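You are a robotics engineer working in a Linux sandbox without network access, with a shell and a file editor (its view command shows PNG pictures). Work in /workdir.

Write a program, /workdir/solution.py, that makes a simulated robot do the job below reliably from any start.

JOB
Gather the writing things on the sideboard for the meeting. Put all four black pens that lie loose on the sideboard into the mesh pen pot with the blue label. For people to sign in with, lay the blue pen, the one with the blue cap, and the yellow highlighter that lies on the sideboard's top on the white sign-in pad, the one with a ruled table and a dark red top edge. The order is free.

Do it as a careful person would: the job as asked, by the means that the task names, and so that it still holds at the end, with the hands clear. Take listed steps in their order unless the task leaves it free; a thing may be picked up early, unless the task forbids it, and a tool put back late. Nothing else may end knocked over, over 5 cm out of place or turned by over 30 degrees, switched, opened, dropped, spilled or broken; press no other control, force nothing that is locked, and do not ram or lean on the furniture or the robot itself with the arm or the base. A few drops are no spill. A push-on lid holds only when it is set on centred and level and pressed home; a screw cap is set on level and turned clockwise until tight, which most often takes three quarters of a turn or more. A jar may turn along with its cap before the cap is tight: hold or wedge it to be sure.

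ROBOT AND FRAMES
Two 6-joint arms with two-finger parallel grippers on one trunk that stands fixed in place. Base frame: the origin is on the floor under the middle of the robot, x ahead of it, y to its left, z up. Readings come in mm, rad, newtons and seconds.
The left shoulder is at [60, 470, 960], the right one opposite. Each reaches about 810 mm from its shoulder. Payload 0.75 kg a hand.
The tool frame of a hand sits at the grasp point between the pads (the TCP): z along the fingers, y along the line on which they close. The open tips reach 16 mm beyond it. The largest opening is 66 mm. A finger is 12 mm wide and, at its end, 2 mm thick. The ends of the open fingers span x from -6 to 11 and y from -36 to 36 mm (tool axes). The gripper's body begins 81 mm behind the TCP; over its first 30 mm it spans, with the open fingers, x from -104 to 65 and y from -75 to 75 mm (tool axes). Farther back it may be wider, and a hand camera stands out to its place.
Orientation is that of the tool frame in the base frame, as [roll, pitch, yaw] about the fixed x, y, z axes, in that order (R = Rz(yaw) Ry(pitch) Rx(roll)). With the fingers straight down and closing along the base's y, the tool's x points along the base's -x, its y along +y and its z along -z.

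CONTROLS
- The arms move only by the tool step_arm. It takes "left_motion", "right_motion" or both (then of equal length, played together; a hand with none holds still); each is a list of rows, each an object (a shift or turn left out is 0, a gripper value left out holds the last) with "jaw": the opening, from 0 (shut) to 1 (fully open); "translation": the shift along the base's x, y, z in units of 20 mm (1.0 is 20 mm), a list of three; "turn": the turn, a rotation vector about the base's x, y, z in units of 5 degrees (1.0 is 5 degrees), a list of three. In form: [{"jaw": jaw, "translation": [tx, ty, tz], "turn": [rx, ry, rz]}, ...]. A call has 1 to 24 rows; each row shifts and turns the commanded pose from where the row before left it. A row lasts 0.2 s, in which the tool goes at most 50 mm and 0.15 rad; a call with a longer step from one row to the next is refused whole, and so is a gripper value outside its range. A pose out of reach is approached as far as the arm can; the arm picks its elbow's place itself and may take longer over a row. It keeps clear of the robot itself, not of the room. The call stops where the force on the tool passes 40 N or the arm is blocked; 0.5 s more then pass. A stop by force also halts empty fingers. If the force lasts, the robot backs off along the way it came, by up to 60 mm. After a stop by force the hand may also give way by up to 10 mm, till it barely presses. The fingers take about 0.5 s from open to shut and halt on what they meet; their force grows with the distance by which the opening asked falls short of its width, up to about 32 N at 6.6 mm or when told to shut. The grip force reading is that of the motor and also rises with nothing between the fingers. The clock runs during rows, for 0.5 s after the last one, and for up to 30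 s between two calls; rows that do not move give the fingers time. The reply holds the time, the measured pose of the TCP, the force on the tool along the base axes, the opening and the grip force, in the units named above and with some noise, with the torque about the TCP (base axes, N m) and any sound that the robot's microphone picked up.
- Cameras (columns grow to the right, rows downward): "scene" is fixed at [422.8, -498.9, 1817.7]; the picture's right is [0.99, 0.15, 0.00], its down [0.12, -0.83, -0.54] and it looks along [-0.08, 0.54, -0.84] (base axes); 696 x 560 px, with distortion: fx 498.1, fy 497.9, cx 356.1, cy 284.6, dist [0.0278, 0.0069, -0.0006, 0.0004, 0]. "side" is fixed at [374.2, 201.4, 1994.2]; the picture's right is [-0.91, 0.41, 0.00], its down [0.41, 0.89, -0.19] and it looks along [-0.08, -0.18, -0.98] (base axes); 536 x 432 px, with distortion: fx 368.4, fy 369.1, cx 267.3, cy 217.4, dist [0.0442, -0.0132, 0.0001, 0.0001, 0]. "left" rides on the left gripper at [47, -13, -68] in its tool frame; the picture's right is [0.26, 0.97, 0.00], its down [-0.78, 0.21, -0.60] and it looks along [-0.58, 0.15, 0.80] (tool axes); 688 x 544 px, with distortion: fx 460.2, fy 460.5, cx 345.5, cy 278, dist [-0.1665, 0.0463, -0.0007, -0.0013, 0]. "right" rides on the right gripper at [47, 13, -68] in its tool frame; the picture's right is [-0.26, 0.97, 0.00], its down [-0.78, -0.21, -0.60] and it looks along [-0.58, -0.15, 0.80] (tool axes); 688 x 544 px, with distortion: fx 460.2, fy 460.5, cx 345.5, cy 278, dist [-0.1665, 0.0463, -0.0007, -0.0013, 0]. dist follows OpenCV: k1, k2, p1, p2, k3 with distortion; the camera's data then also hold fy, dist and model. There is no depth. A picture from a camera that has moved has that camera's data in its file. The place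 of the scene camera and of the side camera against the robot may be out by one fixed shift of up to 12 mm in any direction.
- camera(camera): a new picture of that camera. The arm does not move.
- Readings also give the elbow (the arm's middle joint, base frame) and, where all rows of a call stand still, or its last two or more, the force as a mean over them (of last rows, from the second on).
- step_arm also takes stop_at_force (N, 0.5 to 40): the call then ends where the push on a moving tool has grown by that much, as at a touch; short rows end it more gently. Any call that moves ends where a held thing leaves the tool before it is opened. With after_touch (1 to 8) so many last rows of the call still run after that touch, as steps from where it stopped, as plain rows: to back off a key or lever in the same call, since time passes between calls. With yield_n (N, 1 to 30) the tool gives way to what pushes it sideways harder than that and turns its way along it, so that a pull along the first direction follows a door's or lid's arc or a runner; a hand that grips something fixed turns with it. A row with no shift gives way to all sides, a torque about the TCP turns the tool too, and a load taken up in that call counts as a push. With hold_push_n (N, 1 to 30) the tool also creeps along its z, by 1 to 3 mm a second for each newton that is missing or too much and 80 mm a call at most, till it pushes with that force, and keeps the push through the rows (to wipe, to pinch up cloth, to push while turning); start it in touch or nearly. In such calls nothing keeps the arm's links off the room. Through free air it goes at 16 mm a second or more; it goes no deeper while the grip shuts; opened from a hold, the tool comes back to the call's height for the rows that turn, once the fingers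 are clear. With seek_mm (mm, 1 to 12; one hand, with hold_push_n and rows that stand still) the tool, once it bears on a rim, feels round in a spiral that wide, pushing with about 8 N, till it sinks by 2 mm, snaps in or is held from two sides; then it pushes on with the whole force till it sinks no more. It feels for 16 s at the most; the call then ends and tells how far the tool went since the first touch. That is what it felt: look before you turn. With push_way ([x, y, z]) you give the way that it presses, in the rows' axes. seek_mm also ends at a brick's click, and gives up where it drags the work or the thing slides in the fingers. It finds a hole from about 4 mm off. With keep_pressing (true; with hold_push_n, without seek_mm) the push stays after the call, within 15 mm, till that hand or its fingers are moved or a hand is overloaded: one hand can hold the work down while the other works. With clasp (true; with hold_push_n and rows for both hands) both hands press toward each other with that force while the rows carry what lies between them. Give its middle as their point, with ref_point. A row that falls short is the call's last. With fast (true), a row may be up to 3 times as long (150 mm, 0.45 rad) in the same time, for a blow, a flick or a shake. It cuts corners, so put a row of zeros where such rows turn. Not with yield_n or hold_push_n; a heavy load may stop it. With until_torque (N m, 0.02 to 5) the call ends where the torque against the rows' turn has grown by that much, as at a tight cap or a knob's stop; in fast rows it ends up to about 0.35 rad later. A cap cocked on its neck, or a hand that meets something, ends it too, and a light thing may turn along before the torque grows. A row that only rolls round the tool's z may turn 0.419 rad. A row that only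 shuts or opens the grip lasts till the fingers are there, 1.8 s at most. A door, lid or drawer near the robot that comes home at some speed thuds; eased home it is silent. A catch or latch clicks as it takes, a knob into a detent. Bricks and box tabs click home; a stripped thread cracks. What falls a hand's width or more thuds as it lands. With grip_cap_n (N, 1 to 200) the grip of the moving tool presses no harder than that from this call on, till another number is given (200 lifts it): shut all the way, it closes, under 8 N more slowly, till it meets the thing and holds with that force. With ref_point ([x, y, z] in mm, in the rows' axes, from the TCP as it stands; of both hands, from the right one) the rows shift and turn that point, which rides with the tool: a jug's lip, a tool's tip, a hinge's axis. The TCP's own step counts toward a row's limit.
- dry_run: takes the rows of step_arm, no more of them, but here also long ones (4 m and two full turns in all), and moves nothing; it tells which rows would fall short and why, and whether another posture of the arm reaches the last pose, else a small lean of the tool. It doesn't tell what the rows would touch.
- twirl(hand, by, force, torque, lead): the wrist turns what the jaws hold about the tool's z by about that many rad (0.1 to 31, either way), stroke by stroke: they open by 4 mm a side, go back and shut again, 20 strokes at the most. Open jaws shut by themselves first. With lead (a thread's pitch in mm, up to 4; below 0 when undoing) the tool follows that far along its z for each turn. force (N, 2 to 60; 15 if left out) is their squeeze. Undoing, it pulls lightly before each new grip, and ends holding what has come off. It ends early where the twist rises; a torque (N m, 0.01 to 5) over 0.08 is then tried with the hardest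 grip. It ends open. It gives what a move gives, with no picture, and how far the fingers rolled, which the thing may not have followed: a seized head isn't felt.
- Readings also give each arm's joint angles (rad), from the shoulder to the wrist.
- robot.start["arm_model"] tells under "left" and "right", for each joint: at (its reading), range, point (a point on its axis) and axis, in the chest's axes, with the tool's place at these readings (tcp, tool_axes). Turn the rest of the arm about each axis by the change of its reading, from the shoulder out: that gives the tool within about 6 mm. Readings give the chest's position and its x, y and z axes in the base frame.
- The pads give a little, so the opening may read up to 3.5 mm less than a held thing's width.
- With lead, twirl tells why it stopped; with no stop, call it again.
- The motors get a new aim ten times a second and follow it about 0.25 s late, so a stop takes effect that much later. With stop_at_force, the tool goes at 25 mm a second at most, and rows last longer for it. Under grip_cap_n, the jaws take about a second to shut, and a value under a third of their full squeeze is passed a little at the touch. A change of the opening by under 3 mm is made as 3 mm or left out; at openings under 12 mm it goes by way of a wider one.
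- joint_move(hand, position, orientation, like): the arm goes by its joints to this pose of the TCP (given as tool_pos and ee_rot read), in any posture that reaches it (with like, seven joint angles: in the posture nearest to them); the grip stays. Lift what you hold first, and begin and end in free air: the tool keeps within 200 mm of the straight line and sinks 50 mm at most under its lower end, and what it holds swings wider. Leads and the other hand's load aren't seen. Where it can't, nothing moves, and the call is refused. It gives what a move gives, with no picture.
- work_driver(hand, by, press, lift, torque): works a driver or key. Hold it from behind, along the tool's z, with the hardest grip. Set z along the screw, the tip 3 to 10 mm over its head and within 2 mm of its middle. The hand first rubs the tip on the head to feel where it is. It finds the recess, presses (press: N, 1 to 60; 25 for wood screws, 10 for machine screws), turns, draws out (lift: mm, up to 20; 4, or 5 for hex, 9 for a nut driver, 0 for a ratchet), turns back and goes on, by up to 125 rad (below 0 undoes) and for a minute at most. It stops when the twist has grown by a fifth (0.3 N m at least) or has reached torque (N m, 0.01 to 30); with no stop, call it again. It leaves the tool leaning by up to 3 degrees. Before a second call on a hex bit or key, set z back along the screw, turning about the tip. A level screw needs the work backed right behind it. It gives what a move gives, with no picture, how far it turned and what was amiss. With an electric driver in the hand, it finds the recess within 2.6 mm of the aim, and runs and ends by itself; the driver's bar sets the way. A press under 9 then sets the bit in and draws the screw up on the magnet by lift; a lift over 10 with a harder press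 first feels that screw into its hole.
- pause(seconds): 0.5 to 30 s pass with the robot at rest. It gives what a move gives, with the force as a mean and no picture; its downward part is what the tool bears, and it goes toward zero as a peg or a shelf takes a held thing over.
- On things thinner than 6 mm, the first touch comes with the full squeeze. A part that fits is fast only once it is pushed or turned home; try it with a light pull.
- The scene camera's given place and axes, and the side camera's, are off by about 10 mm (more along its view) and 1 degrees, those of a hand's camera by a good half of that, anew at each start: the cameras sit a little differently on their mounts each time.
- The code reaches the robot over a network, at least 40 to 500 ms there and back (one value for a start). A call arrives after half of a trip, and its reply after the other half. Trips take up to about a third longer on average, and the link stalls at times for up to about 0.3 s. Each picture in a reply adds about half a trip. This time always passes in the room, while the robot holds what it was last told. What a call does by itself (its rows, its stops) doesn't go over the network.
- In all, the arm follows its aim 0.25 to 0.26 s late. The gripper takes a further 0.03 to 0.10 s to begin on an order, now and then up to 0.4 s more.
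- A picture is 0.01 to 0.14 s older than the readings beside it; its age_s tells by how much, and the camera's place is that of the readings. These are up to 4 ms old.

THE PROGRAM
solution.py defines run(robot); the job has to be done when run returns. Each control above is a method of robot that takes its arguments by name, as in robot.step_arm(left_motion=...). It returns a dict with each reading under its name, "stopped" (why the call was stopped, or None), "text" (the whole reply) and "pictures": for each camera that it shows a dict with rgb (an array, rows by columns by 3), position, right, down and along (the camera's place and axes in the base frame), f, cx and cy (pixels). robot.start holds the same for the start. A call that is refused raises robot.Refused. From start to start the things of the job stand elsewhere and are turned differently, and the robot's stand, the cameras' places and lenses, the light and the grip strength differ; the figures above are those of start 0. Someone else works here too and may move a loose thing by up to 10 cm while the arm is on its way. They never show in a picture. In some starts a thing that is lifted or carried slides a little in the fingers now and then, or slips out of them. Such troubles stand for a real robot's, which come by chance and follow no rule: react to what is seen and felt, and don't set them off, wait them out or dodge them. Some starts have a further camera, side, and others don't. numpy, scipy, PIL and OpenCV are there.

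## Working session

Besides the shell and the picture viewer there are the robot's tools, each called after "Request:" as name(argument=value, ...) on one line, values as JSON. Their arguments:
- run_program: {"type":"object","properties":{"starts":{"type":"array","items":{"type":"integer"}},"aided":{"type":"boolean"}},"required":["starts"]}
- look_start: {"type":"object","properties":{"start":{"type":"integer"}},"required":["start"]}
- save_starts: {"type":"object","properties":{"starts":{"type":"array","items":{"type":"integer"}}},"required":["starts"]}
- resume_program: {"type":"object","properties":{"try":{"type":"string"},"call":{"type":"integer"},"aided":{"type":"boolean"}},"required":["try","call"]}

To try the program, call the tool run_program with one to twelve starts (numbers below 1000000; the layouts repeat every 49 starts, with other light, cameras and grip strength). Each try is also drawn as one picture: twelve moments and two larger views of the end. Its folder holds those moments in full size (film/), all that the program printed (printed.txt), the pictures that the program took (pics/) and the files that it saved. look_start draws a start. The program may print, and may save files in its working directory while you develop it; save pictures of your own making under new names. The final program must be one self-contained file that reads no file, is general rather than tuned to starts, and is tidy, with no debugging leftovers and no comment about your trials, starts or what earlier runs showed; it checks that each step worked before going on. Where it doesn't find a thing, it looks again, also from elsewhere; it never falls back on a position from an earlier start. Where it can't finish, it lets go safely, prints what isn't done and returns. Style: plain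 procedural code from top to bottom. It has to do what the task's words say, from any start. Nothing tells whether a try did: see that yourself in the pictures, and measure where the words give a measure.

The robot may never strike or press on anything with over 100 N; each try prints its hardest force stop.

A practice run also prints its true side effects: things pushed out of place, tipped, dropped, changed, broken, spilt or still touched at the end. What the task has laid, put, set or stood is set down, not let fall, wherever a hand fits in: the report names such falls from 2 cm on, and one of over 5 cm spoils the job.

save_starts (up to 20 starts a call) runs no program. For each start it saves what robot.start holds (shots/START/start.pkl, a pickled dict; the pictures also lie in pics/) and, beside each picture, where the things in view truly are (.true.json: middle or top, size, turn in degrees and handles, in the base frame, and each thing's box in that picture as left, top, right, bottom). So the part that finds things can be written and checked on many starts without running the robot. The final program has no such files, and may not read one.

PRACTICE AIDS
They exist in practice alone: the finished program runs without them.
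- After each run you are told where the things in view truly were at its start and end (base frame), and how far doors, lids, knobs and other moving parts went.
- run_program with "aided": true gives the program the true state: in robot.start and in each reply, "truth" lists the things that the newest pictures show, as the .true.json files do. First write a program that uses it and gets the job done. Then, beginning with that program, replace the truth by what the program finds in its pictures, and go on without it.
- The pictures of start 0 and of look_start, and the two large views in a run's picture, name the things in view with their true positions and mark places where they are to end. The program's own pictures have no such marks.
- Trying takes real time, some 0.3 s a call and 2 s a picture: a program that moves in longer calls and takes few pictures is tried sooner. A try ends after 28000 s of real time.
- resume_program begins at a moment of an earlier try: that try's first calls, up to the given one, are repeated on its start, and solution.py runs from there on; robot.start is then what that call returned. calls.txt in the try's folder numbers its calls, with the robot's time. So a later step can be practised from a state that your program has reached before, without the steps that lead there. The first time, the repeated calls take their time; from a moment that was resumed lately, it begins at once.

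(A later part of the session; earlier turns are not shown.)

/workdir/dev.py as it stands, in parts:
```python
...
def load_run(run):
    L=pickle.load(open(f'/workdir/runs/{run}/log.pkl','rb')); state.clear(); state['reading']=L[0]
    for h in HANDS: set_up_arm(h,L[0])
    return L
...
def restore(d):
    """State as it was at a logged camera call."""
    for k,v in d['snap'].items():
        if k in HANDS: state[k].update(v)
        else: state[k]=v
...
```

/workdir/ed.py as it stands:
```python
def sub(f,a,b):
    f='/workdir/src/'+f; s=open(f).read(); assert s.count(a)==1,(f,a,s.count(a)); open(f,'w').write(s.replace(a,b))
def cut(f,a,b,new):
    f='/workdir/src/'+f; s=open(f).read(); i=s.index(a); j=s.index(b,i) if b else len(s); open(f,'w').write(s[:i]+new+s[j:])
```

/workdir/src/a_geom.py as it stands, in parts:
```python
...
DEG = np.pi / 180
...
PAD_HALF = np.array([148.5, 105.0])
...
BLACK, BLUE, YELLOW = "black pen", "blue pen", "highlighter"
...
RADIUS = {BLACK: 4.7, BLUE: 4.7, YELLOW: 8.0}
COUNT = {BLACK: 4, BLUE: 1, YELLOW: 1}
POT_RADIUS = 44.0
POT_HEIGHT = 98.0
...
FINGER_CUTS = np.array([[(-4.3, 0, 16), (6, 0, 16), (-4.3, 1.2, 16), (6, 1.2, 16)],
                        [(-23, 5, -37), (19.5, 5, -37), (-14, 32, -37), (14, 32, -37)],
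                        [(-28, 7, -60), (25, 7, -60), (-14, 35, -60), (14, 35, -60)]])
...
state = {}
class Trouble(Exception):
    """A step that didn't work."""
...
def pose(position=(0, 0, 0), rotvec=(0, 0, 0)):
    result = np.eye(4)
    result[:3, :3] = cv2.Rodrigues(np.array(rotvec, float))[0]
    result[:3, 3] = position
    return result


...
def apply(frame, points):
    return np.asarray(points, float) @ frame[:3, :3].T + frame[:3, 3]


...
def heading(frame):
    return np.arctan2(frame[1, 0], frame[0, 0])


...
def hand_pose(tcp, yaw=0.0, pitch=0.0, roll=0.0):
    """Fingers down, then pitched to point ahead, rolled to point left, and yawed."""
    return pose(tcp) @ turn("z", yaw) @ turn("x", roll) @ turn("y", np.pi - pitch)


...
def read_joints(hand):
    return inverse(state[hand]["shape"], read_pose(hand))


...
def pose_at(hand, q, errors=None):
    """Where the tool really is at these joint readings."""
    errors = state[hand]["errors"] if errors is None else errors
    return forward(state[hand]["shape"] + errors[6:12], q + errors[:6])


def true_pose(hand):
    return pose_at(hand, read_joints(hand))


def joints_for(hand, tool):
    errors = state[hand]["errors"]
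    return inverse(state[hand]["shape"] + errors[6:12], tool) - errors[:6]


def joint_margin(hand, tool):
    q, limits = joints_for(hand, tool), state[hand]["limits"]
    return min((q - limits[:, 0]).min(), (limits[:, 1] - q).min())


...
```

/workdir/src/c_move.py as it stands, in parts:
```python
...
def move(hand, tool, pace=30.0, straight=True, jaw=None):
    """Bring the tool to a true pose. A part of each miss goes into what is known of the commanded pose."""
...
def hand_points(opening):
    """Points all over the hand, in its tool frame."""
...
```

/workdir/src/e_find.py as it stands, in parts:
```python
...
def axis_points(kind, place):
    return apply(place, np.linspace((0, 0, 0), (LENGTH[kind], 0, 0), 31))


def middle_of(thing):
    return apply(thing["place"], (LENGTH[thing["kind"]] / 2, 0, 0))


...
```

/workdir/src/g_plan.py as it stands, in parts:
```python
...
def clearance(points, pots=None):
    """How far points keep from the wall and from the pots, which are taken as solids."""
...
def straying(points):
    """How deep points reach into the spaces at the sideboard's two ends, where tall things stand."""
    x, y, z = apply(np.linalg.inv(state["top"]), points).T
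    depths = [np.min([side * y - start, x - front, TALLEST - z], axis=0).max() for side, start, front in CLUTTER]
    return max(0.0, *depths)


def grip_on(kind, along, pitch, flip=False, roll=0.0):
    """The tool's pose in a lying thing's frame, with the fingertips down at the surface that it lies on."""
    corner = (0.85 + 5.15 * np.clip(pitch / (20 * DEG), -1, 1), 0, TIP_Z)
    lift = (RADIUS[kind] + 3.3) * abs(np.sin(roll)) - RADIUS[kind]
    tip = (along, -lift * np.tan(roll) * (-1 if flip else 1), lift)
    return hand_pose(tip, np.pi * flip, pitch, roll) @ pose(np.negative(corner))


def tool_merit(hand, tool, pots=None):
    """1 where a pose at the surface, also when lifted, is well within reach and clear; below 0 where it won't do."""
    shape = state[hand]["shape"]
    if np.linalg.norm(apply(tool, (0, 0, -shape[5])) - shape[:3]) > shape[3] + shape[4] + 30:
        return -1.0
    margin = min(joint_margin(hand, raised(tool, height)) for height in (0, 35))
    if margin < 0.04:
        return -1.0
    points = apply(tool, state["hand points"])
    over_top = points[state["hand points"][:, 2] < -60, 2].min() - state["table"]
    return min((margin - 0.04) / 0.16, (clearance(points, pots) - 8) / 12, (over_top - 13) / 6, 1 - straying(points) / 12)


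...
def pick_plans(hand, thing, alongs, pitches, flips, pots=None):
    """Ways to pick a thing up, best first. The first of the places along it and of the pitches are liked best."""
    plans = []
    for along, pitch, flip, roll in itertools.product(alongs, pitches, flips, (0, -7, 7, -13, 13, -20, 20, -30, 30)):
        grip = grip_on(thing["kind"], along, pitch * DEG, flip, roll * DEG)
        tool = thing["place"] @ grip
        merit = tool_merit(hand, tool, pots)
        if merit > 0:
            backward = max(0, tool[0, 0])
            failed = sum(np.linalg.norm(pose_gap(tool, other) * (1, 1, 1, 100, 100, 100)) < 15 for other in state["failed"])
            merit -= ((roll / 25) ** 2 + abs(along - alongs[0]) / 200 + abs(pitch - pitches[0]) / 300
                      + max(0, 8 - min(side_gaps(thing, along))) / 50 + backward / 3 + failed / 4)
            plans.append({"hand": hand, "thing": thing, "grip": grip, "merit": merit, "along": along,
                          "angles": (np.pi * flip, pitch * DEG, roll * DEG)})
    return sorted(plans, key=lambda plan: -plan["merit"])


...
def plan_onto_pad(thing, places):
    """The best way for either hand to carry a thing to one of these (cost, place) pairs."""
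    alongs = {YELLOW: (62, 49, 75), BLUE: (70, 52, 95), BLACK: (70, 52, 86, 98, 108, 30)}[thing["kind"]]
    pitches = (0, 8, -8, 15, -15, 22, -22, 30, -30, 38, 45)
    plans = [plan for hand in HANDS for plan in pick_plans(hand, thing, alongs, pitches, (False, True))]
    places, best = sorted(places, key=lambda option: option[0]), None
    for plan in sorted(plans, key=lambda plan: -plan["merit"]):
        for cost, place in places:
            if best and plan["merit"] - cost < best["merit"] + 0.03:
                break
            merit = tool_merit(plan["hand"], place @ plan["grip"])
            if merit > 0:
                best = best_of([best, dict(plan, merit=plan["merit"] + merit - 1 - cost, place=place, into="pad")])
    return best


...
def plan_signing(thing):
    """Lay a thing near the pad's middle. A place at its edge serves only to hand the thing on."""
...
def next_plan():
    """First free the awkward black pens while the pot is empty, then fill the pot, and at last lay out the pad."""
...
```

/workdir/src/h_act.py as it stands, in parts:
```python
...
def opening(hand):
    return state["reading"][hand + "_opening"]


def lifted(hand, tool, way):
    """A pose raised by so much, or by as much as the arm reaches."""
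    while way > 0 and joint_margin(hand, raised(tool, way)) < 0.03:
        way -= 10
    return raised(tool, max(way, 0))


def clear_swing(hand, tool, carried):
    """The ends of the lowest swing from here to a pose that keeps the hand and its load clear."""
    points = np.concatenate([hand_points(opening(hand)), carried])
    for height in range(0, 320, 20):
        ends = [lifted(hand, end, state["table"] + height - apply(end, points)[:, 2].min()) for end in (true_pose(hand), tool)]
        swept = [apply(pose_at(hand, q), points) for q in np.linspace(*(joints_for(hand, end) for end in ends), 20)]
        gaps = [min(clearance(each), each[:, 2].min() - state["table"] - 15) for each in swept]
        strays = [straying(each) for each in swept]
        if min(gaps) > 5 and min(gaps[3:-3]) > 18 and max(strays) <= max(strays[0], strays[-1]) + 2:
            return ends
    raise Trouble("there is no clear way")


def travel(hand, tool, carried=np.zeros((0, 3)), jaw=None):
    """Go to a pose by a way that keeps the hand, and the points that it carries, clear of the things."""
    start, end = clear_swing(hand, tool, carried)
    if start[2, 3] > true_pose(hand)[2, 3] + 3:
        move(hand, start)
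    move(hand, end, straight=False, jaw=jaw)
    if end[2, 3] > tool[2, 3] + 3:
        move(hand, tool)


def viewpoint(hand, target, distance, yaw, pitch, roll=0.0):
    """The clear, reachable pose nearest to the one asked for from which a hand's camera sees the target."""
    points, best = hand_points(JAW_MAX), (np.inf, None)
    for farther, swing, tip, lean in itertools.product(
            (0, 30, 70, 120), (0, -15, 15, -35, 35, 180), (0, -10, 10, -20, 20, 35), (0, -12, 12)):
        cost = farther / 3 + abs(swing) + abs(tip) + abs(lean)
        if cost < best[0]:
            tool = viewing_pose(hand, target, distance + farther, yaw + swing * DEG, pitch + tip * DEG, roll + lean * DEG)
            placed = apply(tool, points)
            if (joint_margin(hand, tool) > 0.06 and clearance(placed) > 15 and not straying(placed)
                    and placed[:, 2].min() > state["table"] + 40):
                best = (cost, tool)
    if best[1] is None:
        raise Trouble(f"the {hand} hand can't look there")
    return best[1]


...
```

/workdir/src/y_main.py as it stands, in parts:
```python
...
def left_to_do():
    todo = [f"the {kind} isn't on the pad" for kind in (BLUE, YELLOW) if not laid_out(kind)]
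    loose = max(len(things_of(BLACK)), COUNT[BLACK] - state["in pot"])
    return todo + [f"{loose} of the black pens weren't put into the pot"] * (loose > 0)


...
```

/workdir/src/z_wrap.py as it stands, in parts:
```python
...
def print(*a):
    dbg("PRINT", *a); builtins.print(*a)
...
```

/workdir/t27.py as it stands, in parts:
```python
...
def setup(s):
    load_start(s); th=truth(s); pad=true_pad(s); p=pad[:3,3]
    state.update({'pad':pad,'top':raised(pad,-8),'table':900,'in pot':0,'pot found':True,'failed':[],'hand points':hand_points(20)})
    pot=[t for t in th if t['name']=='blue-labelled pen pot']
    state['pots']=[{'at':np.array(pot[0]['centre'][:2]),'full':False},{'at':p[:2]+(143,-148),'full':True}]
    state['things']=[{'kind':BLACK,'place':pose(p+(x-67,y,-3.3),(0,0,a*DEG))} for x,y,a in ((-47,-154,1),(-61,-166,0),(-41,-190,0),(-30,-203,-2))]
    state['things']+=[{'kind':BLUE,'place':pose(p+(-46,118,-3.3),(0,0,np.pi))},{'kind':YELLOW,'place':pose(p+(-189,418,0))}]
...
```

```bash
cd /workdir; cat dev.py; cat t27.py; cat t63.py; cat t64.py; cat ed.py; sed -n '/^\[8[0-9] /p' runs/016_start25/out.txt | cut -c1-200
```

```text
import glob,pickle,json,sys,time
import numpy as np
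np.set_printoptions(linewidth=200,suppress=True,precision=2)
exec(compile(''.join(open(f).read() for f in sorted(glob.glob('/workdir/src/[a-y]_*.py'))),'sol','exec'))
def load_start(s):
    st=pickle.load(open(f'/workdir/shots/{s}/start.pkl','rb')); state.clear(); state['reading']=st
    for h in HANDS: set_up_arm(h,st)
    return st
def truth(s):
    th={}
    for f in glob.glob(f'/workdir/shots/{s}/pics/*.true.json'):
        for t in json.load(open(f))['things']: th[(t['name'],tuple(t['centre']))]=t
    return list(th.values())
def true_pad(s):
    return pose(np.array([t for t in truth(s) if t['name']=='sign-in pad'][0]['centre'])+(0,0,4))
def tile(ims,cols,out):
    h=max(i.shape[0] for i in ims); w=max(i.shape[1] for i in ims)
    ims=[np.pad(i if i.ndim==3 else np.dstack([i]*3),((0,h-i.shape[0]),(0,w-i.shape[1]),(0,0))) for i in ims]
    while len(ims)%cols: ims.append(np.zeros_like(ims[0]))
    cv2.imwrite(out,np.vstack([np.hstack(ims[i:i+cols]) for i in range(0,len(ims),cols)])[:,:,::-1].astype(np.uint8))
def load_run(run):
    L=pickle.load(open(f'/workdir/runs/{run}/log.pkl','rb')); state.clear(); state['reading']=L[0]
    for h in HANDS: set_up_arm(h,L[0])
    return L
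def view_of(d):
    state['reading']=d.get('state',d); (c,p),=d['pictures'].items(); return make_view(c,p)
def restore(d):
    """State as it was at a logged camera call."""
    for k,v in d['snap'].items():
        if k in HANDS: state[k].update(v)
        else: state[k]=v
def final_views(run,hand=None):
    L=load_run(run); restore(L[-1]); out=[]
    for i,d in enumerate(L):
        if d['call']=='camera' and (hand is None or d['kw']['camera']==hand):
            v=view_of(d); v['i']=i; out.append(v)
    return L,out
def ortho(v,centre,half,step=1.0,z=None):
    fr=pose((centre[0],centre[1],state['table']+5 if z is None else z)); px=plane_pixels(v,fr,half,step)
    im=sample(v['rgb'],px)*(0.4+0.6*sample(v['free'],px))[...,None]
    return np.ascontiguousarray(np.rot90(im[::-1])).astype(np.uint8)
def run_views(run):
    """Hand views of an aided run after calibration, each with the true pens in the world frame."""
    L=load_run(run); restore(L[-1]); tp=[t for t in L[0]['truth'] if t['name']=='sign-in pad'][0]
    if 'top' not in state: state['top']=state['pad']@pose((0,0,-8))
    G=state['top']@pose(-np.array(tp['centre'])+(0,0,4)); pad=state['pad']; out=[]
    for i,d in enumerate(L):
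        if d['call']=='camera' and d['kw']['camera'] in HANDS and state[d['kw']['camera']]['tips'] is not None:
            v=view_of(d); v['i']=i; v['run']=run; v['pens']=[]; v['pad']=pad; v['top']=state['top']
            v['pots']=[{'at':apply(G,t['centre'])[:2],'full':True} for t in L[0]['truth'] if t['name']=='blue-labelled pen pot']+[{'at':apply(state['top'],(143,-148,0))[:2],'full':True}]
            for t in d['truth']:
                if t['name']=='gel pen' and abs(t['tilt']-90)<4 and t['centre'][2]<916:
                    v['pens'].append((G@pose(t['centre'],(0,0,(t['yaw']-90)*DEG))@pose((-67,0,0))))
            v['caps']=[apply(G,t['centre']) for t in d['truth'] if t['name']=='pen cap']
            out.append(v)
    return out
# dry planning on true layouts
from dev import *
def setup(s):
    load_start(s); th=truth(s); pad=true_pad(s); p=pad[:3,3]
    state.update({'pad':pad,'top':raised(pad,-8),'table':900,'in pot':0,'pot found':True,'failed':[],'hand points':hand_points(20)})
    pot=[t for t in th if t['name']=='blue-labelled pen pot']
    state['pots']=[{'at':np.array(pot[0]['centre'][:2]),'full':False},{'at':p[:2]+(143,-148),'full':True}]
    state['things']=[{'kind':BLACK,'place':pose(p+(x-67,y,-3.3),(0,0,a*DEG))} for x,y,a in ((-47,-154,1),(-61,-166,0),(-41,-190,0),(-30,-203,-2))]
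    state['things']+=[{'kind':BLUE,'place':pose(p+(-46,118,-3.3),(0,0,np.pi))},{'kind':YELLOW,'place':pose(p+(-189,418,0))}]
if __name__=='__main__':
  for s in map(int,sys.argv[1:]):
    setup(s); p=state['pad'][:3,3]; print('start',s,p,state['pots'][0]['at']-p[:2])
    for k in range(14):
        t=time.time(); plan=next_plan()
        if not plan: break
        th=plan['thing']; print('  ',plan['hand'],th['kind'],(middle_of(th)-p)[:2].round(),'->',plan['into'],(middle_of(dict(th,place=plan['place']))-p)[:2].round(),round(heading(plan['place'])/DEG),'merit %.2f'%plan['merit'],plan['along'],(np.array(plan['angles'])/DEG).round(),'%.1fs'%(time.time()-t))
        state['things']=[e for e in state['things'] if e is not th]
        if plan['into']=='pot': state['in pot']+=1; state['pots'][0]['full']=True
        else: state['things'].append(dict(th,place=plan['place']))
    print('  ',left_to_do(),flush=True)
# dry planning with one thing moved
from t27 import *
rng=np.random.default_rng(int(sys.argv[1])); starts=[int(s) for s in __import__('os').listdir('shots')]
def free(p):
    P=lambda t: axis_points(t['kind'],t['place'])[:,:2]-p[:2]
    boxes=[(-148.5,148.5,-105,105),(-31,165,-367,-293),(-150,150,135,365),(-25,45,610,675)]
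    def inbox(q,r): return any(((q[:,0]>a-r)&(q[:,0]<b+r)&(q[:,1]>c-r)&(q[:,1]<d+r)).any() for a,b,c,d in boxes)
    pot=state['pots'][0]['at']-p[:2]
    if inbox(pot[None],38) or pot[0]<-120 or pot[1]<-345 or np.linalg.norm(pot-(143,-148))<92: return False
    for t in state['things']:
        q=P(t); r=RADIUS[t['kind']]+1
        if inbox(q,r) or q[15,0]<-130 or q[:,0].max()>180: return False
        if any(np.linalg.norm(q+p[:2]-o['at'],axis=1).min()<44+r for o in state['pots']): return False
        if any(gap_between(t,o)<10 for o in state['things'] if o is not t): return False
    return True
for n in range(int(sys.argv[2])):
    s=rng.choice(starts); k=rng.choice([0,1,2,3,4,5,5,6,6])
    for tries in range(300):
        setup(s); p=state['pad'][:3,3]; a=rng.uniform(0,2*np.pi); d=rng.uniform(30,100)*np.array([np.cos(a),np.sin(a),0]); rot=rng.choice([0,rng.uniform(-.6,.6)])
        if k==6: state['pots'][0]['at']=state['pots'][0]['at']+d[:2]
        else:
            t=state['things'][k]; t['place']=pose(d)@t['place']@pose((70,0,0),(0,0,rot))@pose((-70,0,0))
        if free(p): break
    else: print('no room',s,k); continue
    what='pot '+str((state['pots'][0]['at']-p[:2]).round()) if k==6 else f"{k} {(middle_of(t)-p)[:2].round()} {rot/DEG:.0f}"
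    seq=[]
    for _ in range(14):
        plan=next_plan()
        if not plan: break
        th=plan['thing']; seq.append(f"{plan['hand'][0]}{th['kind'][2]}{plan['into'][1]}{plan['merit']:.1f}")
        state['things']=[e for e in state['things'] if e is not th]
        if plan['into']=='pot': state['in pot']+=1; state['pots'][0]['full']=True
        else: state['things'].append(dict(th,place=plan['place']))
    print(s,p[:2],what,' '.join(seq),left_to_do() or '',flush=True)
from t27 import *
cases=[(23,2,(-93,-267),-10),(32,6,(-71,-258),0),(36,6,(-105,-252),0),(35,2,(23,-240),24),(32,2,(-19,-246),0),(0,3,(-49,-243),0)]
for s,k,xy,rot in cases:
    setup(s); p=state['pad'][:3,3]
    if k==6: state['pots'][0]['at']=p[:2]+xy
    else: state['things'][k]['place']=pose((*(p[:2]+xy),904.7),(0,0,rot*DEG))@pose((-73.5,0,0))
    seq=[]; t=time.process_time()
    for _ in range(14):
        plan=next_plan()
        if not plan: break
        th=plan['thing']; seq.append(f"{plan['hand'][0]}{th['kind'][2]}{plan['into'][1]}{plan['merit']:.1f}({plan['along']},{','.join(str(round(a/DEG)) for a in plan['angles'])})")
        state['things']=[e for e in state['things'] if e is not th]
        if plan['into']=='pot': state['in pot']+=1; state['pots'][0]['full']=True
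        else: state['things'].append(dict(th,place=plan['place']))
    print(s,(state['pots'][0]['at']-p[:2]),xy,' '.join(seq[:-2]),left_to_do() or '',round(time.process_time()-t),flush=True)
def sub(f,a,b):
    f='/workdir/src/'+f; s=open(f).read(); assert s.count(a)==1,(f,a,s.count(a)); open(f,'w').write(s.replace(a,b))
def cut(f,a,b,new):
    f='/workdir/src/'+f; s=open(f).read(); i=s.index(a); j=s.index(b,i) if b else len(s); open(f,'w').write(s[:i]+new+s[j:])
[80 t148]       TRUE gel pen [ -39 -133   35] y88 t90
[80 t150]    move right [ -22.6 -133.9   44.9] err [-0.4  1.5  1.2] dq [ 1 -2  0  4 -2  1] F [4 3 8] open 9.1
[81 t150]       TRUE gel pen [ -39 -135   20] y88 t90
[81 t151]    move right [ -22.6 -133.9   33.9] err [ 0.2 -0.7 -2. ] dq [ 1  2  4 -5 -3  5] F [-12  -8  -1] open 9.1
[82 t151]       TRUE gel pen [ -39 -135   15] y88 t90
[82 t152]    move right [ -22.6 -133.9   24.9] err [ 0.5 -0.4  1.4] dq [-1  1 -6 -1  5 -1] F [4 3 6] open 9.1
[83 t152]       TRUE gel pen [ -39 -135    5] y88 t90
[83 t153]    move right [ -22.6 -133.9   16.4] err [-0.1 -0.9 -0.1] dq [ 0 -2  5 -4 -2  4] F [8 4 9] open 9.1
[84 t154]    jaw right 17.4 16.7 0.2
[85 t156]    move right [ -22.4 -135.6   61.7] err [-1.3  0.   1.2] dq [ 0 -5  5  5  1 -1] F [ 8  6 -4] open 17.1
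[87 t164]    move right [-331.8 -391.9  300. ] err [ 1.8  0.6 -1. ] dq [ 5  2  2 -2 -7  1] F [10  3 11] open 66.1
[88 t168]    move left [-219.3  139.4  259.6] err [ 1.1 -1.8 -1.8] dq [-2  4  2  1 -9  2] F [-2  3  0] open 66.1
[88 t168] PRINT Trying again, as there is no clear way.
[88 t168] PLAN ('right', 'black 0.45 [ -27.5 -205.9    4.7] -2', 'pad', 'black 0.45 [-56.5 -84.   12.7] 0', 0.19, 98, array([180., -15.,   7.]))
```

```bash
cd /workdir; cat > t66.py <<'E'
from dev import *
L=load_run('016_start25')
def show(hand,tool,carried=np.zeros((0,3))):
    points = np.concatenate([hand_points(opening(hand)), carried])
    for height in range(0, 320, 20):
        ends = [lifted(hand, end, state["table"] + height - apply(end, points)[:, 2].min()) for end in (true_pose(hand), tool)]
        swept = [apply(pose_at(hand, q), points) for q in np.linspace(*(joints_for(hand, end) for end in ends), 20)]
        gaps = [min(clearance(each), each[:, 2].min() - state["table"] - 15) for each in swept]
        strays = [straying(each) for each in swept]
        print(height,[round(e[2,3]-900) for e in ends],np.round(gaps).astype(int),np.round(strays).astype(int))
restore(L[50]); state['reading']=L[65]; state['hand points']=hand_points(20)
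show('right',hand_pose(state['right']["shape"][:3] + (170, 0, 240)))
restore(L[70]); state['reading']=L[88]
th=[t for t in state['things'] if abs(apply(np.linalg.inv(state['top']),middle_of(t))[1]+205)<5][0]
target = middle_of(th) - 20 * th["place"][:3, 0]
tool=viewpoint('right', target, 185, heading(th["place"]) + np.pi, -8*DEG, 7*DEG)
print(joints_for('right',tool),read_joints('right'))
show('right',tool)
E
python t66.py
```

```text
0 [64, 300] [ 24  21  17  11  24  41  57  73  88 102 114 126 137 147 156 164 171 177 182 197] [ 3 16 14 15 10  0  0  0  0  0  0  0  0  0  0  0  0  0  0  0]
20 [64, 300] [ 24  21  17  11  24  41  57  73  88 102 114 126 137 147 156 164 171 177 182 197] [ 3 16 14 15 10  0  0  0  0  0  0  0  0  0  0  0  0  0  0  0]
40 [64, 300] [ 24  21  17  11  24  41  57  73  88 102 114 126 137 147 156 164 171 177 182 197] [ 3 16 14 15 10  0  0  0  0  0  0  0  0  0  0  0  0  0  0  0]
60 [79, 300] [ 32  25  18  18  35  52  67  82  96 109 121 132 142 152 160 167 173 179 183 197] [ 3 17  8 14  9  0  0  0  0  0  0  0  0  0  0  0  0  0  0  0]
80 [99, 300] [ 36  30  24  35  51  66  81  94 107 119 130 140 149 158 165 171 176 180 184 197] [ 3  1  8 13  8  0  0  0  0  0  0  0  0  0  0  0  0  0  0  0]
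100 [119, 300] [ 43  35  36  52  67  81  94 107 119 130 139 149 157 164 170 175 179 182 185 197] [ 0  0  8 11  4  0  0  0  0  0  0  0  0  0  0  0  0  0  0  0]
120 [139, 300] [ 47  44  54  69  83  96 108 120 131 141 149 157 164 170 175 180 183 185 186 197] [ 0  0  6 10  0  0  0  0  0  0  0  0  0  0  0  0  0  0  0  0]
140 [159, 300] [ 51  57  72  86  99 112 123 134 144 152 160 167 173 178 182 185 186 187 187 197] [0 0 2 9 0 0 0 0 0 0 0 0 0 0 0 0 0 0 0 0]
160 [179, 300] [ 62  77  91 104 117 128 139 149 158 166 173 178 183 187 189 191 191 191 189 197] [0 0 0 6 0 0 0 0 0 0 0 0 0 0 0 0 0 0 0 0]
180 [179, 300] [ 62  77  91 104 117 128 139 149 158 166 173 178 183 187 189 191 191 191 189 197] [0 0 0 6 0 0 0 0 0 0 0 0 0 0 0 0 0 0 0 0]
200 [179, 300] [ 62  77  91 104 117 128 139 149 158 166 173 178 183 187 189 191 191 191 189 197] [0 0 0 6 0 0 0 0 0 0 0 0 0 0 0 0 0 0 0 0]
220 [179, 300] [ 62  77  91 104 117 128 139 149 158 166 173 178 183 187 189 191 191 191 189 197] [0 0 0 6 0 0 0 0 0 0 0 0 0 0 0 0 0 0 0 0]
240 [179, 300] [ 62  77  91 104 117 128 139 149 158 166 173 178 183 187 189 191 191 191 189 197] [0 0 0 6 0 0 0 0 0 0 0 0 0 0 0 0 0 0 0 0]
260 [179, 300] [ 62  77  91 104 117 128 139 149 158 166 173 178 183 187 189 191 191 191 189 197] [0 0 0 6 0 0 0 0 0 0 0 0 0 0 0 0 0 0 0 0]
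280 [179, 300] [ 62  77  91 104 117 128 139 149 158 166 173 178 183 187 189 191 191 191 189 197] [0 0 0 6 0 0 0 0 0 0 0 0 0 0 0 0 0 0 0 0]
300 [179, 316] [ 62  77  92 106 119 131 142 153 163 171 179 186 191 196 200 202 204 204 204 202] [0 0 0 5 0 0 0 0 0 0 0 0 0 0 0 0 0 0 0 0]
[ 0.48  0.79  0.71 -0.27  1.6  -2.66] [ 0.12 -0.3   1.37 -0.1   2.09  0.1 ]
0 [299, 102] [190 183 181 177 172 166 160 152 143 134 123 112  99  86  72  56  42  26  31  38] [ 0  0  0  0  0  0  0  0  0  0  0  0  0  0  0  0  5 10  9  0]
20 [299, 102] [190 183 181 177 172 166 160 152 143 134 123 112  99  86  72  56  42  26  31  38] [ 0  0  0  0  0  0  0  0  0  0  0  0  0  0  0  0  5 10  9  0]
40 [299, 102] [190 183 181 177 172 166 160 152 143 134 123 112  99  86  72  56  42  26  31  38] [ 0  0  0  0  0  0  0  0  0  0  0  0  0  0  0  0  5 10  9  0]
60 [299, 102] [190 183 181 177 172 166 160 152 143 134 123 112  99  86  72  56  42  26  31  38] [ 0  0  0  0  0  0  0  0  0  0  0  0  0  0  0  0  5 10  9  0]
80 [299, 102] [190 183 181 177 172 166 160 152 143 134 123 112  99  86  72  56  42  26  31  38] [ 0  0  0  0  0  0  0  0  0  0  0  0  0  0  0  0  5 10  9  0]
100 [299, 120] [190 184 183 180 176 171 166 159 151 143 133 123 111  99  86  71  58  43  38  44] [ 0  0  0  0  0  0  0  0  0  0  0  0  0  0  0  0  3 10  6  0]
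120 [299, 140] [190 185 185 184 181 178 173 167 161 153 145 135 125 114 102  88  73  61  46  52] [ 0  0  0  0  0  0  0  0  0  0  0  0  0  0  0  0  2 10  6  0]
140 [299, 160] [190 187 188 188 187 185 181 177 171 165 157 149 140 129 118 105  91  80  65  60] [0 0 0 0 0 0 0 0 0 0 0 0 0 0 0 0 1 4 1 0]
160 [299, 160] [190 187 188 188 187 185 181 177 171 165 157 149 140 129 118 105  91  80  65  60] [0 0 0 0 0 0 0 0 0 0 0 0 0 0 0 0 1 4 1 0]
180 [299, 160] [190 187 188 188 187 185 181 177 171 165 157 149 140 129 118 105  91  80  65  60] [0 0 0 0 0 0 0 0 0 0 0 0 0 0 0 0 1 4 1 0]
200 [299, 160] [190 187 188 188 187 185 181 177 171 165 157 149 140 129 118 105  91  80  65  60] [0 0 0 0 0 0 0 0 0 0 0 0 0 0 0 0 1 4 1 0]
220 [299, 160] [190 187 188 188 187 185 181 177 171 165 157 149 140 129 118 105  91  80  65  60] [0 0 0 0 0 0 0 0 0 0 0 0 0 0 0 0 1 4 1 0]
240 [299, 160] [190 187 188 188 187 185 181 177 171 165 157 149 140 129 118 105  91  80  65  60] [0 0 0 0 0 0 0 0 0 0 0 0 0 0 0 0 1 4 1 0]
260 [299, 160] [190 187 188 188 187 185 181 177 171 165 157 149 140 129 118 105  91  80  65  60] [0 0 0 0 0 0 0 0 0 0 0 0 0 0 0 0 1 4 1 0]
280 [299, 160] [190 187 188 188 187 185 181 177 171 165 157 149 140 129 118 105  91  80  65  60] [0 0 0 0 0 0 0 0 0 0 0 0 0 0 0 0 1 4 1 0]
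300 [316, 160] [202 203 203 201 199 196 191 186 179 172 163 154 144 133 121 107  92  81  66  60] [0 0 0 0 0 0 0 0 0 0 0 0 0 0 0 0 1 4 1 0]
```

```bash
cd /workdir; ls shots | tr '\n' ' '; cp -r src /tmp/src_016; python - <<'E'
from ed import *
sub('a_geom.py','''COUNT = {BLACK: 4, BLUE: 1, YELLOW: 1}
''','''# Where along it a thing may be gripped: a squeeze on a cap's rim pushes the cap off.
BARREL = {BLACK: (0.0, 113.0), BLUE: (0.0, 113.0), YELLOW: (39.0, 85.0)}
COUNT = {BLACK: 4, BLUE: 1, YELLOW: 1}
''')
sub('g_plan.py','''def tool_merit(''','''def spares_cap(kind, grip):
    x, _, z = apply(grip, np.linspace(FINGER_CUTS[0, :2], FINGER_CUTS[1, :2], 50).reshape(-1, 3)).T
    return BARREL[kind][0] + 4 < x[z < 5].min() and x[z < 5].max() < BARREL[kind][1] - 4


def tool_merit(''')
sub('g_plan.py','''        merit = tool_merit(hand, tool, pots)
        if merit > 0:
            backward''','''        merit = spares_cap(thing["kind"], grip) and tool_merit(hand, tool, pots)
        if merit > 0:
            backward''')
sub('g_plan.py','''{YELLOW: (62, 49, 75), BLUE: (70, 52, 95), BLACK: (70, 52, 86, 98, 108, 30)}''','''{YELLOW: (62, 58, 66, 52, 72), BLUE: (70, 52, 86), BLACK: (70, 52, 86, 96, 103, 30)}''')
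E
python - <<'E'
from dev import *
for kind,alongs in ((BLACK,(17,24,86,96,103)),(YELLOW,(52,58,62,66,72))):
  for along in alongs:
    for flip in (False,True):
        print(kind,along,flip,[p for p in (0, 8, -8, 15, -15, 22, -22, 30, -30, 38, 45) if spares_cap(kind,grip_on(kind,along,p*DEG,flip,7*DEG))])
E
```

```text
0 1 10 11 12 13 14 15 16 17 18 19 2 20 21 22 23 24 25 26 27 28 29 3 30 31 32 33 34 35 36 37 38 39 4 5 6 7 8 9 black pen 17 False [0, 8, -8, 15, -15, 22, -22, 30, -30, 38]
black pen 17 True [0, 8, -8, 15, -15, 22, -22, 30, -30, 38, 45]
black pen 24 False [0, 8, -8, 15, -15, 22, -22, 30, -30, 38, 45]
black pen 24 True [0, 8, -8, 15, -15, 22, -22, 30, -30, 38, 45]
black pen 86 False [0, 8, -8, 15, -15, 22, -22, 30, -30, 38, 45]
black pen 86 True [0, 8, -8, 15, -15, 22, -22, 30, -30, 38, 45]
black pen 96 False [0, 8, -8, 15, -15, 22, -22, 30, -30, 38, 45]
black pen 96 True [0, 8, -8, 15, -15, 22, -22, 30, -30, 38]
black pen 103 False []
black pen 103 True [22]
highlighter 52 False [0, 8, -8, 15, -15, 22, -30]
highlighter 52 True [0, -8, 30, 38, 45]
highlighter 58 False [0, 8, -8, 15, -15, 22, -22, 30, -30, 38]
highlighter 58 True [0, 8, -8, 15, -15, 22, -22, 30, -30, 38, 45]
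highlighter 62 False [0, 8, -8, 15, -15, 22, -22, 30, -30, 38]
highlighter 62 True [0, 8, -8, 15, -15, 22, -22, 30, -30, 38]
highlighter 66 False [0, 8, -8, 15, -15, 22, -22, 30, -30, 38, 45]
highlighter 66 True [0, 8, -8, 15, -15, 22, -22, 30, -30, 38]
highlighter 72 False [0, -8, 30, 38, 45]
highlighter 72 True [0, 8, -8, 15, -15, 22, -30]
```

```bash
cd /workdir; python - <<'E'
from ed import *
sub('g_plan.py','''BLACK: (70, 52, 86, 96, 103, 30)}''','''BLACK: (70, 52, 86, 95, 99, 30)}''')
E
cat > t67.py <<'E'
from t27 import *
for s in map(int,sys.argv[1:]):
    setup(s); p=state['pad'][:3,3]
    seq=[]; t=time.process_time()
    for _ in range(14):
        plan=next_plan()
        if not plan: break
        th=plan['thing']; seq.append(f"{plan['hand'][0]}{th['kind'][2]}{plan['into'][1]}{plan['merit']:.1f}"+(f"({plan['along']},{','.join(str(round(a/DEG)) for a in plan['angles'])})" if plan['into']=='pad' else ''))
        state['things']=[e for e in state['things'] if e is not th]
        if plan['into']=='pot': state['in pot']+=1; state['pots'][0]['full']=True
        else: state['things'].append(dict(th,place=plan['place']))
    print(s,p[:2],(state['pots'][0]['at']-p[:2]),' '.join(seq),left_to_do() or '',round(time.process_time()-t),flush=True)
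E
(python t67.py $(seq 0 19) > /tmp/a.txt &  python t67.py $(seq 20 39) > /tmp/b.txt; wait); cat /tmp/a.txt /tmp/b.txt
```

```text
0 [510. -21.] [ -98. -301.] raa0.4(70,0,0,-13) raa0.1(95,180,-8,7) rao1.0 rao0.9 rao0.9 rao0.9 lga0.8(62,0,30,0) lua0.6(70,180,38,0)  4
1 [560. -71.] [ -96. -290.] raa0.3(95,180,0,0) raa0.1(99,180,-8,7) rao1.0 rao1.0 rao0.8 rao0.8 lga0.5(62,0,38,7) rua0.7(70,180,45,0)  4
2 [560. -71.] [-113. -332.] rao0.8 rao0.9 rao0.7 rao0.5 lga0.5(62,0,38,7) rua0.7(70,180,45,0)  2
3 [560. -71.] [-106. -323.] raa0.6(70,0,8,-7) rao0.9 rao0.8 rao0.9 rao0.6 lga0.5(62,0,38,7) rua0.7(70,180,45,0)  3
4 [ 610. -121.] [-106. -306.] raa0.5(70,0,0,-7) raa0.3(86,0,15,-13) rao0.9 rao0.9 rao0.8 rao0.9 lga-1.1(66,0,45,0) rua0.6(70,180,38,0)  8
5 [ 510. -121.] [-110. -291.] raa0.5(86,0,8,-7) raa0.4(70,180,0,7) rao1.0 rao0.9 rao0.6 rao0.7 lga0.6(66,0,45,0) rua0.7(70,180,15,0)  4
6 [560. -71.] [-104. -332.] rao0.8 rao0.9 rao0.7 rao0.5 lga0.5(62,0,38,7) rua0.7(70,180,45,0)  2
7 [510. -21.] [-109. -322.] raa0.6(70,0,8,-7) rao0.9 rao0.8 rao0.9 rao0.6 lga0.8(62,0,30,0) lua0.6(70,180,38,0)  3
8 [560. -71.] [-114. -289.] raa0.6(86,0,8,-7) raa0.3(95,0,15,-7) rao1.0 rao1.0 rao0.6 rao0.6 lga0.5(62,0,38,7) rua0.7(70,180,45,0)  4
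9 [ 560. -121.] [-112. -301.] raa0.7(70,0,0,-7) raa0.4(70,0,8,-13) rao0.9 rao0.9 rao0.8 rao0.8 lga0.4(66,0,45,0) rua0.6(70,180,22,0)  4
10 [ 610. -121.] [-105. -325.] raa0.6(70,0,8,-7) rao0.9 rao0.8 rao0.9 rao0.6 lga-1.1(66,0,45,0) rua0.6(70,180,38,0)  6
11 [ 610. -121.] [ -99. -317.] raa0.4(70,0,8,-13) rao0.9 rao0.8 rao0.9 rao0.5 lga-1.1(66,0,45,0) rua0.6(70,180,38,0)  6
12 [510. -71.] [-104. -335.] rao0.8 rao0.9 rao0.7 rao0.5 lga0.6(62,0,38,0) rua0.7(70,180,38,0)  2
13 [560. -71.] [ -97. -304.] raa0.4(99,0,15,-7) raa0.1(95,180,-8,7) rao1.0 rao0.9 rao0.9 rao1.0 lga0.5(62,0,38,7) rua0.7(70,180,45,0)  4
14 [ 510. -121.] [-109. -301.] raa0.7(70,0,0,-7) raa0.4(86,0,15,-13) rao1.0 rao0.9 rao0.8 rao0.9 lga0.6(66,0,45,0) rua0.7(70,180,15,0)  4
15 [510. -71.] [-106. -303.] raa0.6(70,0,0,-7) raa0.4(86,0,15,-13) rao1.0 rao0.9 rao0.9 rao0.9 lga0.6(62,0,38,0) rua0.7(70,180,38,0)  4
16 [ 510. -121.] [-110. -277.] raa0.7(70,0,0,0) raa0.6(86,0,0,-7) raa0.3(70,180,8,0) raa0.3(70,180,8,7) rao1.0 rao1.0 rao1.0 rao1.0 lga0.6(66,0,45,0) rua0.7(70,180,15,0)  8
17 [510. -21.] [-115. -322.] raa0.6(70,0,8,-7) rao0.9 rao0.8 rao0.9 rao0.6 lga0.8(62,0,30,0) lua0.6(70,180,38,0)  2
18 [510. -21.] [-107. -333.] rao0.8 rao0.9 rao0.7 rao0.5 lga0.8(62,0,30,0) lua0.6(70,180,38,0)  2
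19 [560. -71.] [-102. -302.] raa0.6(86,0,8,-7) raa0.2(86,180,-8,7) rao1.0 rao0.9 rao0.9 rao0.9 lga0.5(62,0,38,7) rua0.7(70,180,45,0)  4
20 [510. -21.] [-107. -325.] raa0.6(70,0,8,-7) rao0.9 rao0.8 rao0.9 rao0.6 lga0.8(62,0,30,0) lua0.6(70,180,38,0)  3
21 [510. -21.] [-107. -321.] raa0.6(70,0,8,-7) rao0.9 rao0.8 rao0.9 rao0.6 lga0.8(62,0,30,0) lua0.6(70,180,38,0)  3
22 [ 510. -121.] [-104. -311.] raa0.6(70,0,0,-7) raa0.5(70,0,8,-13) rao0.9 rao0.9 rao0.8 rao0.9 lga0.6(66,0,45,0) rua0.7(70,180,15,0)  5
23 [560. -71.] [-111. -317.] raa0.6(70,0,8,-7) rao1.0 rao0.8 rao0.9 rao0.4 lga0.5(62,0,38,7) rua0.7(70,180,45,0)  3
24 [560. -71.] [ -96. -289.] raa0.3(95,180,0,0) raa0.1(99,180,-8,7) rao1.0 rao1.0 rao0.7 rao0.8 lga0.5(62,0,38,7) rua0.7(70,180,45,0)  4
25 [560. -71.] [-101. -304.] raa0.6(86,0,8,-7) raa0.2(86,180,-8,7) rao1.0 rao0.9 rao0.9 rao1.0 lga0.5(62,0,38,7) rua0.7(70,180,45,0)  4
26 [510. -71.] [-108. -301.] raa0.7(70,0,0,-7) raa0.4(86,0,15,-13) rao1.0 rao0.9 rao0.8 rao0.9 lga0.6(62,0,38,0) rua0.7(70,180,38,0)  4
27 [560. -71.] [-108. -304.] raa0.6(70,0,0,-7) raa0.3(86,0,15,-13) rao1.0 rao0.9 rao0.9 rao0.9 lga0.5(62,0,38,7) rua0.7(70,180,45,0)  4
28 [560. -71.] [-110. -301.] raa0.6(70,0,0,-7) raa0.3(86,0,15,-13) rao1.0 rao0.9 rao0.8 rao0.8 lga0.5(62,0,38,7) rua0.7(70,180,45,0)  4
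29 [560. -71.] [-106. -284.] raa0.3(86,180,0,0) raa0.2(99,180,-15,7) rao1.0 rao1.0 rao0.6 rao0.5 lga0.5(62,0,38,7) rua0.7(70,180,45,0)  4
30 [510. -21.] [-103. -314.] raa0.6(70,0,0,-7) raa0.3(70,0,8,-13) rao1.0 rao0.9 rao0.8 rao0.9 lga0.8(62,0,30,0) lua0.6(70,180,38,0)  4
31 [560. -71.] [-101. -294.] raa0.4(86,0,8,-13) raa0.1(95,180,-8,7) rao1.0 rao1.0 rao0.8 rao0.8 lga0.5(62,0,38,7) rua0.7(70,180,45,0)  4
32 [560. -71.] [-117. -293.] raa0.6(70,0,0,-7) raa0.4(86,0,15,-7) rao1.0 rao1.0 rao0.6 rao0.7 lga0.5(62,0,38,7) rua0.7(70,180,45,0)  4
33 [560. -71.] [-116. -313.] raa0.7(70,0,0,0) raa0.6(70,0,8,-7) rao1.0 rao0.9 rao0.8 rao0.9 lga0.5(62,0,38,7) rua0.7(70,180,45,0)  4
34 [ 510. -121.] [-100. -279.] raa0.4(70,180,15,0) raa0.3(70,180,15,7) rao1.0 rao1.0 rao0.5 rao0.5 lga0.6(66,0,45,0) rua0.7(70,180,15,0)  4
35 [560. -71.] [-112. -330.] raa0.6(70,0,8,-7) rao0.9 rao0.8 rao0.9 rao0.7 lga0.5(62,0,38,7) rua0.7(70,180,45,0)  3
36 [510. -21.] [ -98. -332.] rao0.8 rao0.9 rao0.7 rao0.5 lga0.8(62,0,30,0) lua0.6(70,180,38,0)  2
37 [560. -71.] [-103. -277.] raa0.2(86,180,8,0) raa0.1(30,0,38,-13) raa-0.2(99,0,15,-7) rao1.0 rao1.0 rao1.0 rao0.4 lga0.5(62,0,38,7) rua0.7(70,180,45,0)  6
38 [560. -21.] [-107. -288.] raa0.2(99,180,-8,0) raa-0.3(95,0,15,0) rao1.0 rao1.0 rao0.6 rao0.6 lga0.7(62,0,30,0) lua0.6(70,180,45,0)  4
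39 [560. -71.] [-113. -297.] raa0.6(70,0,0,-7) raa0.3(86,0,15,-13) rao1.0 rao0.9 rao0.8 rao0.7 lga0.5(62,0,38,7) rua0.7(70,180,45,0)  4
```

```bash
cd /workdir; python - <<'E'
from t27 import *
setup(4); p=state['pad'][:3,3]
state['things']=state['things'][4:]; th=state['things'][1]
plan=plan_signing(th); q=axis_points(YELLOW,plan['place'])[[0,-1]]-p
print(plan['merit'],q, tool_merit('left',plan['place']@plan['grip']),tool_merit('left',th['place']@plan['grip']), joints_for('left',plan['place']@plan['grip']),state['left']['limits'].T)
for pitch,along in((45,66),(50,69),(55,72),(60,76)):
    g=grip_on(YELLOW,along,pitch*DEG); print(pitch,spares_cap(YELLOW,g),tool_merit('left',th['place']@g),tool_merit('left',plan['place']@g), apply(th['place']@g,state['hand points'])[state["hand points"][:, 2] < -60, 2].min()-900)
E
```

```text
-1.094586339269437 [[-128.84   79.84    8.  ]
 [ -41.16   -7.84    8.  ]] 0.016897330155285363 0.7858277121558594 [-0.9   1.16  0.46  0.12  0.74 -0.16] [[-3.05 -1.62  0.3  -3.05  0.25 -3.05]
 [ 3.05  1.42  2.91  3.05  2.2   3.05]]
45 True 0.7858277121558594 0.016897330155285363 19.091883092036824
50 False -0.4861479518295558 0.8471853815037775 10.083112289022665
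55 False -2.000399514476745 -0.6670661811434115 0.9976029131395308
60 False -3.5159164705469834 -1.0 -8.0954988232819
```

```bash
cd /workdir; python - <<'E'
from ed import *
cut('h_act.py','def clear_swing(','def viewpoint(','''def clear_swing(hand, here, there, carried):
    """The ends of the lowest swing between two poses that keeps the hand and its load clear, if there is one."""
    points = np.concatenate([hand_points(opening(hand)), carried])
    for height in range(0, 320, 20):
        ends = [lifted(hand, end, state["table"] + height - apply(end, points)[:, 2].min()) for end in (here, there)]
        swept = [apply(pose_at(hand, q), points) for q in np.linspace(*(joints_for(hand, end) for end in ends), 20)]
        gaps = [min(clearance(each), each[:, 2].min() - state["table"] - 15) for each in swept]
        strays = [straying(each) for each in swept]
        if min(gaps) > 5 and min(gaps[3:-3]) > 18 and max(strays) <= max(strays[0], strays[-1]) + 2:
            return ends
    return None


def clear_way(hand, tool, carried):
    """One clear swing to a pose, or else two by way of a stop nearer to the pad's front."""
    here, front = true_pose(hand), apply(state["top"], (-PAD_HALF[0], 0, 0))
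    stops = [pose((front - end[:3, 3]) * (0.35, 0.35, 0)) @ end for end in (here, tool)]
    for way in [(here, tool)] + [(here, stop, tool) for stop in stops if joint_margin(hand, stop) > 0.05]:
        swings = [clear_swing(hand, start, end, carried) for start, end in zip(way, way[1:])]
        if all(swings):
            return swings
    raise Trouble("there is no clear way")


def travel(hand, tool, carried=np.zeros((0, 3)), jaw=None):
    """Go to a pose by a way that keeps the hand, and the points that it carries, clear of the things."""
    for start, end in clear_way(hand, tool, carried):
        if start[2, 3] > true_pose(hand)[2, 3] + 3:
            move(hand, start)
        move(hand, end, straight=False, jaw=jaw)
    if end[2, 3] > tool[2, 3] + 3:
        move(hand, tool)


''')
s=open('fault.py').read().replace("start, end = clear_swing(hand, tool, carried)","start, end = clear_way(hand, tool, carried)[0]"); open('fault.py','w').write(s)
E
cat > t66.py <<'E'
from dev import *
L=load_run('016_start25')
def show(hand,tool,carried=np.zeros((0,3))):
    print([[apply(np.linalg.inv(state['top']),e[:3,3]).round() for e in s] for s in clear_way(hand,tool,carried)])
restore(L[50]); state['reading']=L[65]; state['hand points']=hand_points(20)
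show('right',hand_pose(state['right']["shape"][:3] + (170, 0, 240)))
restore(L[70]); state['reading']=L[88]
th=[t for t in state['things'] if abs(apply(np.linalg.inv(state['top']),middle_of(t))[1]+205)<5][0]
target = middle_of(th) - 20 * th["place"][:3, 0]
tool=viewpoint('right', target, 185, heading(th["place"]) + np.pi, -8*DEG, 7*DEG)
show('right',tool)
E
python t66.py
```

```text
[[array([ -19., -232.,   64.]), array([ -64., -151.,   64.])], [array([ -64., -151.,   64.]), array([-332., -392.,  300.])]]
[[array([-331., -392.,  299.]), array([-267., -255.,  299.])], [array([-267., -255.,  299.]), array([ -11., -206.,  102.])]]
```

```bash
cd /workdir; sed -n '/^\[5[0-9] /p' runs/016_start21/out.txt | cut -c1-230; grep -n -B12 "left the tool" runs/014_start3/out.txt | grep -v "pots\|notice" | cut -c1-200; grep -l "left the tool" runs/*/out.txt
```

```text
[50 t96]    pots right 0.72 [(array([-108., -320.]), True), (array([ 144., -148.]), True)]
[50 t96]   notice right black 0.88 [ -60.7 -167.9    4.7] 1|black 0.87 [ -40.3 -191.5    4.7] 0|black 0.86 [ -46.4 -156.2    4.7] 1|black 0.47 [ -29.6 -206.3    4.7] -2 known 6
[51 t98]    jaw right 15.911217269274927 16.6 0.1
[52 t98]       TRUE minute taker s [  67 -330   51] y-90 t0
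[52 t100]    move right [ -25.8 -203.3   48. ] err [ 2.2  2.6 -0.8] dq [  1  12 -18   0   5  -4] F [-6 -4  0] open 16.6
[53 t101]    move right [ -25.8 -203.3   39. ] err [0.8 0.6 0.9] dq [ 0  2 -7  0  3  0] F [19 16  2] open 16.6
[54 t103]    move right [ -25.8 -203.3   31. ] err [-0.3 -1.4 -2.2] dq [-1  0  9 -2 -6  5] F [0 0 4] open 16.6
[55 t104]    move right [ -25.8 -203.3   16.5] err [ 0.3 -0.7  3.1] dq [-1 -3 -5 -1  7 -4] F [ 4  2 13] open 15.5
[56 t106]    jaw right 0 7.9 25.1
[57 t106]       TRUE gel pen [ -28 -249    5] y-85 t90
[57 t106]    ! stopped in row 7 (right hand): the held thing left the tool; the commanded pose is now the measured one []
[57 t108] PRINT Trying again, as the right arm was stopped in row 7 (right hand): the held thing left the tool; the commanded pose is now the measured one.
[58 t110]    move right [-139.9 -146.1  173.3] err [ 2.6 -0.8 -0.6] dq [-5  4 -4  0 -1 -5] F [ 8  6 -2] open 65.9
[59 t110]    pots right 0.72 [(array([-108., -320.]), False), (array([ 144., -148.]), True)]
[59 t110]   notice right black 0.90 [ -40.6 -190.2    4.7] 1|black 0.89 [ -60.4 -167.     4.7] 1|black 0.81 [ -46.4 -155.5    4.7] 0 known 5
50-[48 t92] FAULT move black 0.61 [ -29.1 -206.     4.7] -2 -> black 0.61 [ -99.8 -231.3    4.7] -2
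51-[49 t96]    move right [ -83.7 -161.4   86.9] err [ 0.6 -0.8  0.1] dq [-2  4 -7  0  7 -3] F [-11  -9  -2] open 66.1
54-[51 t99]    jaw right 15.570506187725853 15.1 0.1
55-[52 t99]       TRUE minute taker s [  67 -330   51] y-90 t0; speaker sign [  67 -330   67] y-90 t0
56-[52 t100]    move right [ -42.6 -203.2   47.8] err [-0.1  0.6 -0.1] dq [ 0  2 -3  2  2  6] F [5 4 5] open 15.1
57-[53 t101]    move right [ -42.6 -203.2   38.8] err [-0.1  0.1  0.1] dq [ 0 -1  1  1 -2 -1] F [5 3 6] open 15.1
58-[54 t102]    move right [ -42.6 -203.2   30.8] err [-0.4 -0.4  0.2] dq [ 0 -3  5  0 -3 -1] F [0 0 5] open 15.1
59-[55 t104]    move right [ -42.6 -203.2   16.3] err [ 0. -1.  3.] dq [ 0 -5  0 -3  4 -2] F [ 8  3 10] open 14.5
60-[56 t104]       TRUE gel pen [ -30 -208    5] y90 t90
61-[56 t105]    jaw right 0 8.4 27.9
62:[57 t105]    ! stopped in row 4 (right hand): the held thing left the tool; the commanded pose is now the measured one []
63:[57 t106] PRINT Trying again, as the right arm was stopped in row 4 (right hand): the held thing left the tool; the commanded pose is now the measured one.
--
97-[79 t138] PLAN ('right', 'black 0.61 [-57.5 -82.5  12.7] 4', 'pot', 'black 0.61 [ -96.4 -310.1   85.3] 165', 0.95, 24, array([ 0., 35.,  0.]))
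98-[80 t143]    move left [-217.8  136.8  262.7] err [ 3.6  1.  -3.2] dq [ 5 10 -7  5  7  1] F [-12  13 -10] open 66.1
99-[81 t145]    move right [-149.2  -77.6   77.7] err [-0.3 -0.   1. ] dq [-2 -1 -4  8  5 -9] F [13 14  1] open 66.1
102-[83 t148]    jaw right 19.4 19.1 0.1
103-[84 t149]    move right [-104.4  -86.8   54.5] err [0.  0.6 0.4] dq [ 1 -1  1 -1 -3  6] F [1 3 7] open 19.1
104-[85 t150]    move right [-104.4  -86.8   45.5] err [ 0.3 -0.4 -0.2] dq [-1 -2  5 -5 -7 10] F [1 2 6] open 19.1
105-[86 t152]    move right [-104.4  -86.8   37.5] err [ 0.2 -0.1  0.1] dq [ 0 -1  2 -6 -2  5] F [3 2 6] open 19.1
106-[87 t153]    move right [-104.4  -86.8   23. ] err [0.7 0.1 1.8] dq [ 0 -1 -4 -1  4 -3] F [0 2 8] open 19.1
107-[88 t154]    jaw right 0 8.7 27.9
108-[89 t154]       TRUE gel pen [-62 -83  13] y94 t90
109:[89 t154]    ! stopped in row 7 (right hand): the held thing left the tool; the commanded pose is now the measured one []
110-[90 t158]    jaw right 20 20.0 0.0
111-[91 t160]    move right [-104.   -86.1   89.6] err [ 1.   2.1 10.3] dq [  0 -14  -9   5  -3  -2] F [ 1  2 -8] open 20.0
112:[91 t160] PRINT Trying again, as the right arm was stopped in row 7 (right hand): the held thing left the tool; the commanded pose is now the measured one.
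runs/014_start3/out.txt
runs/016_start21/out.txt
```

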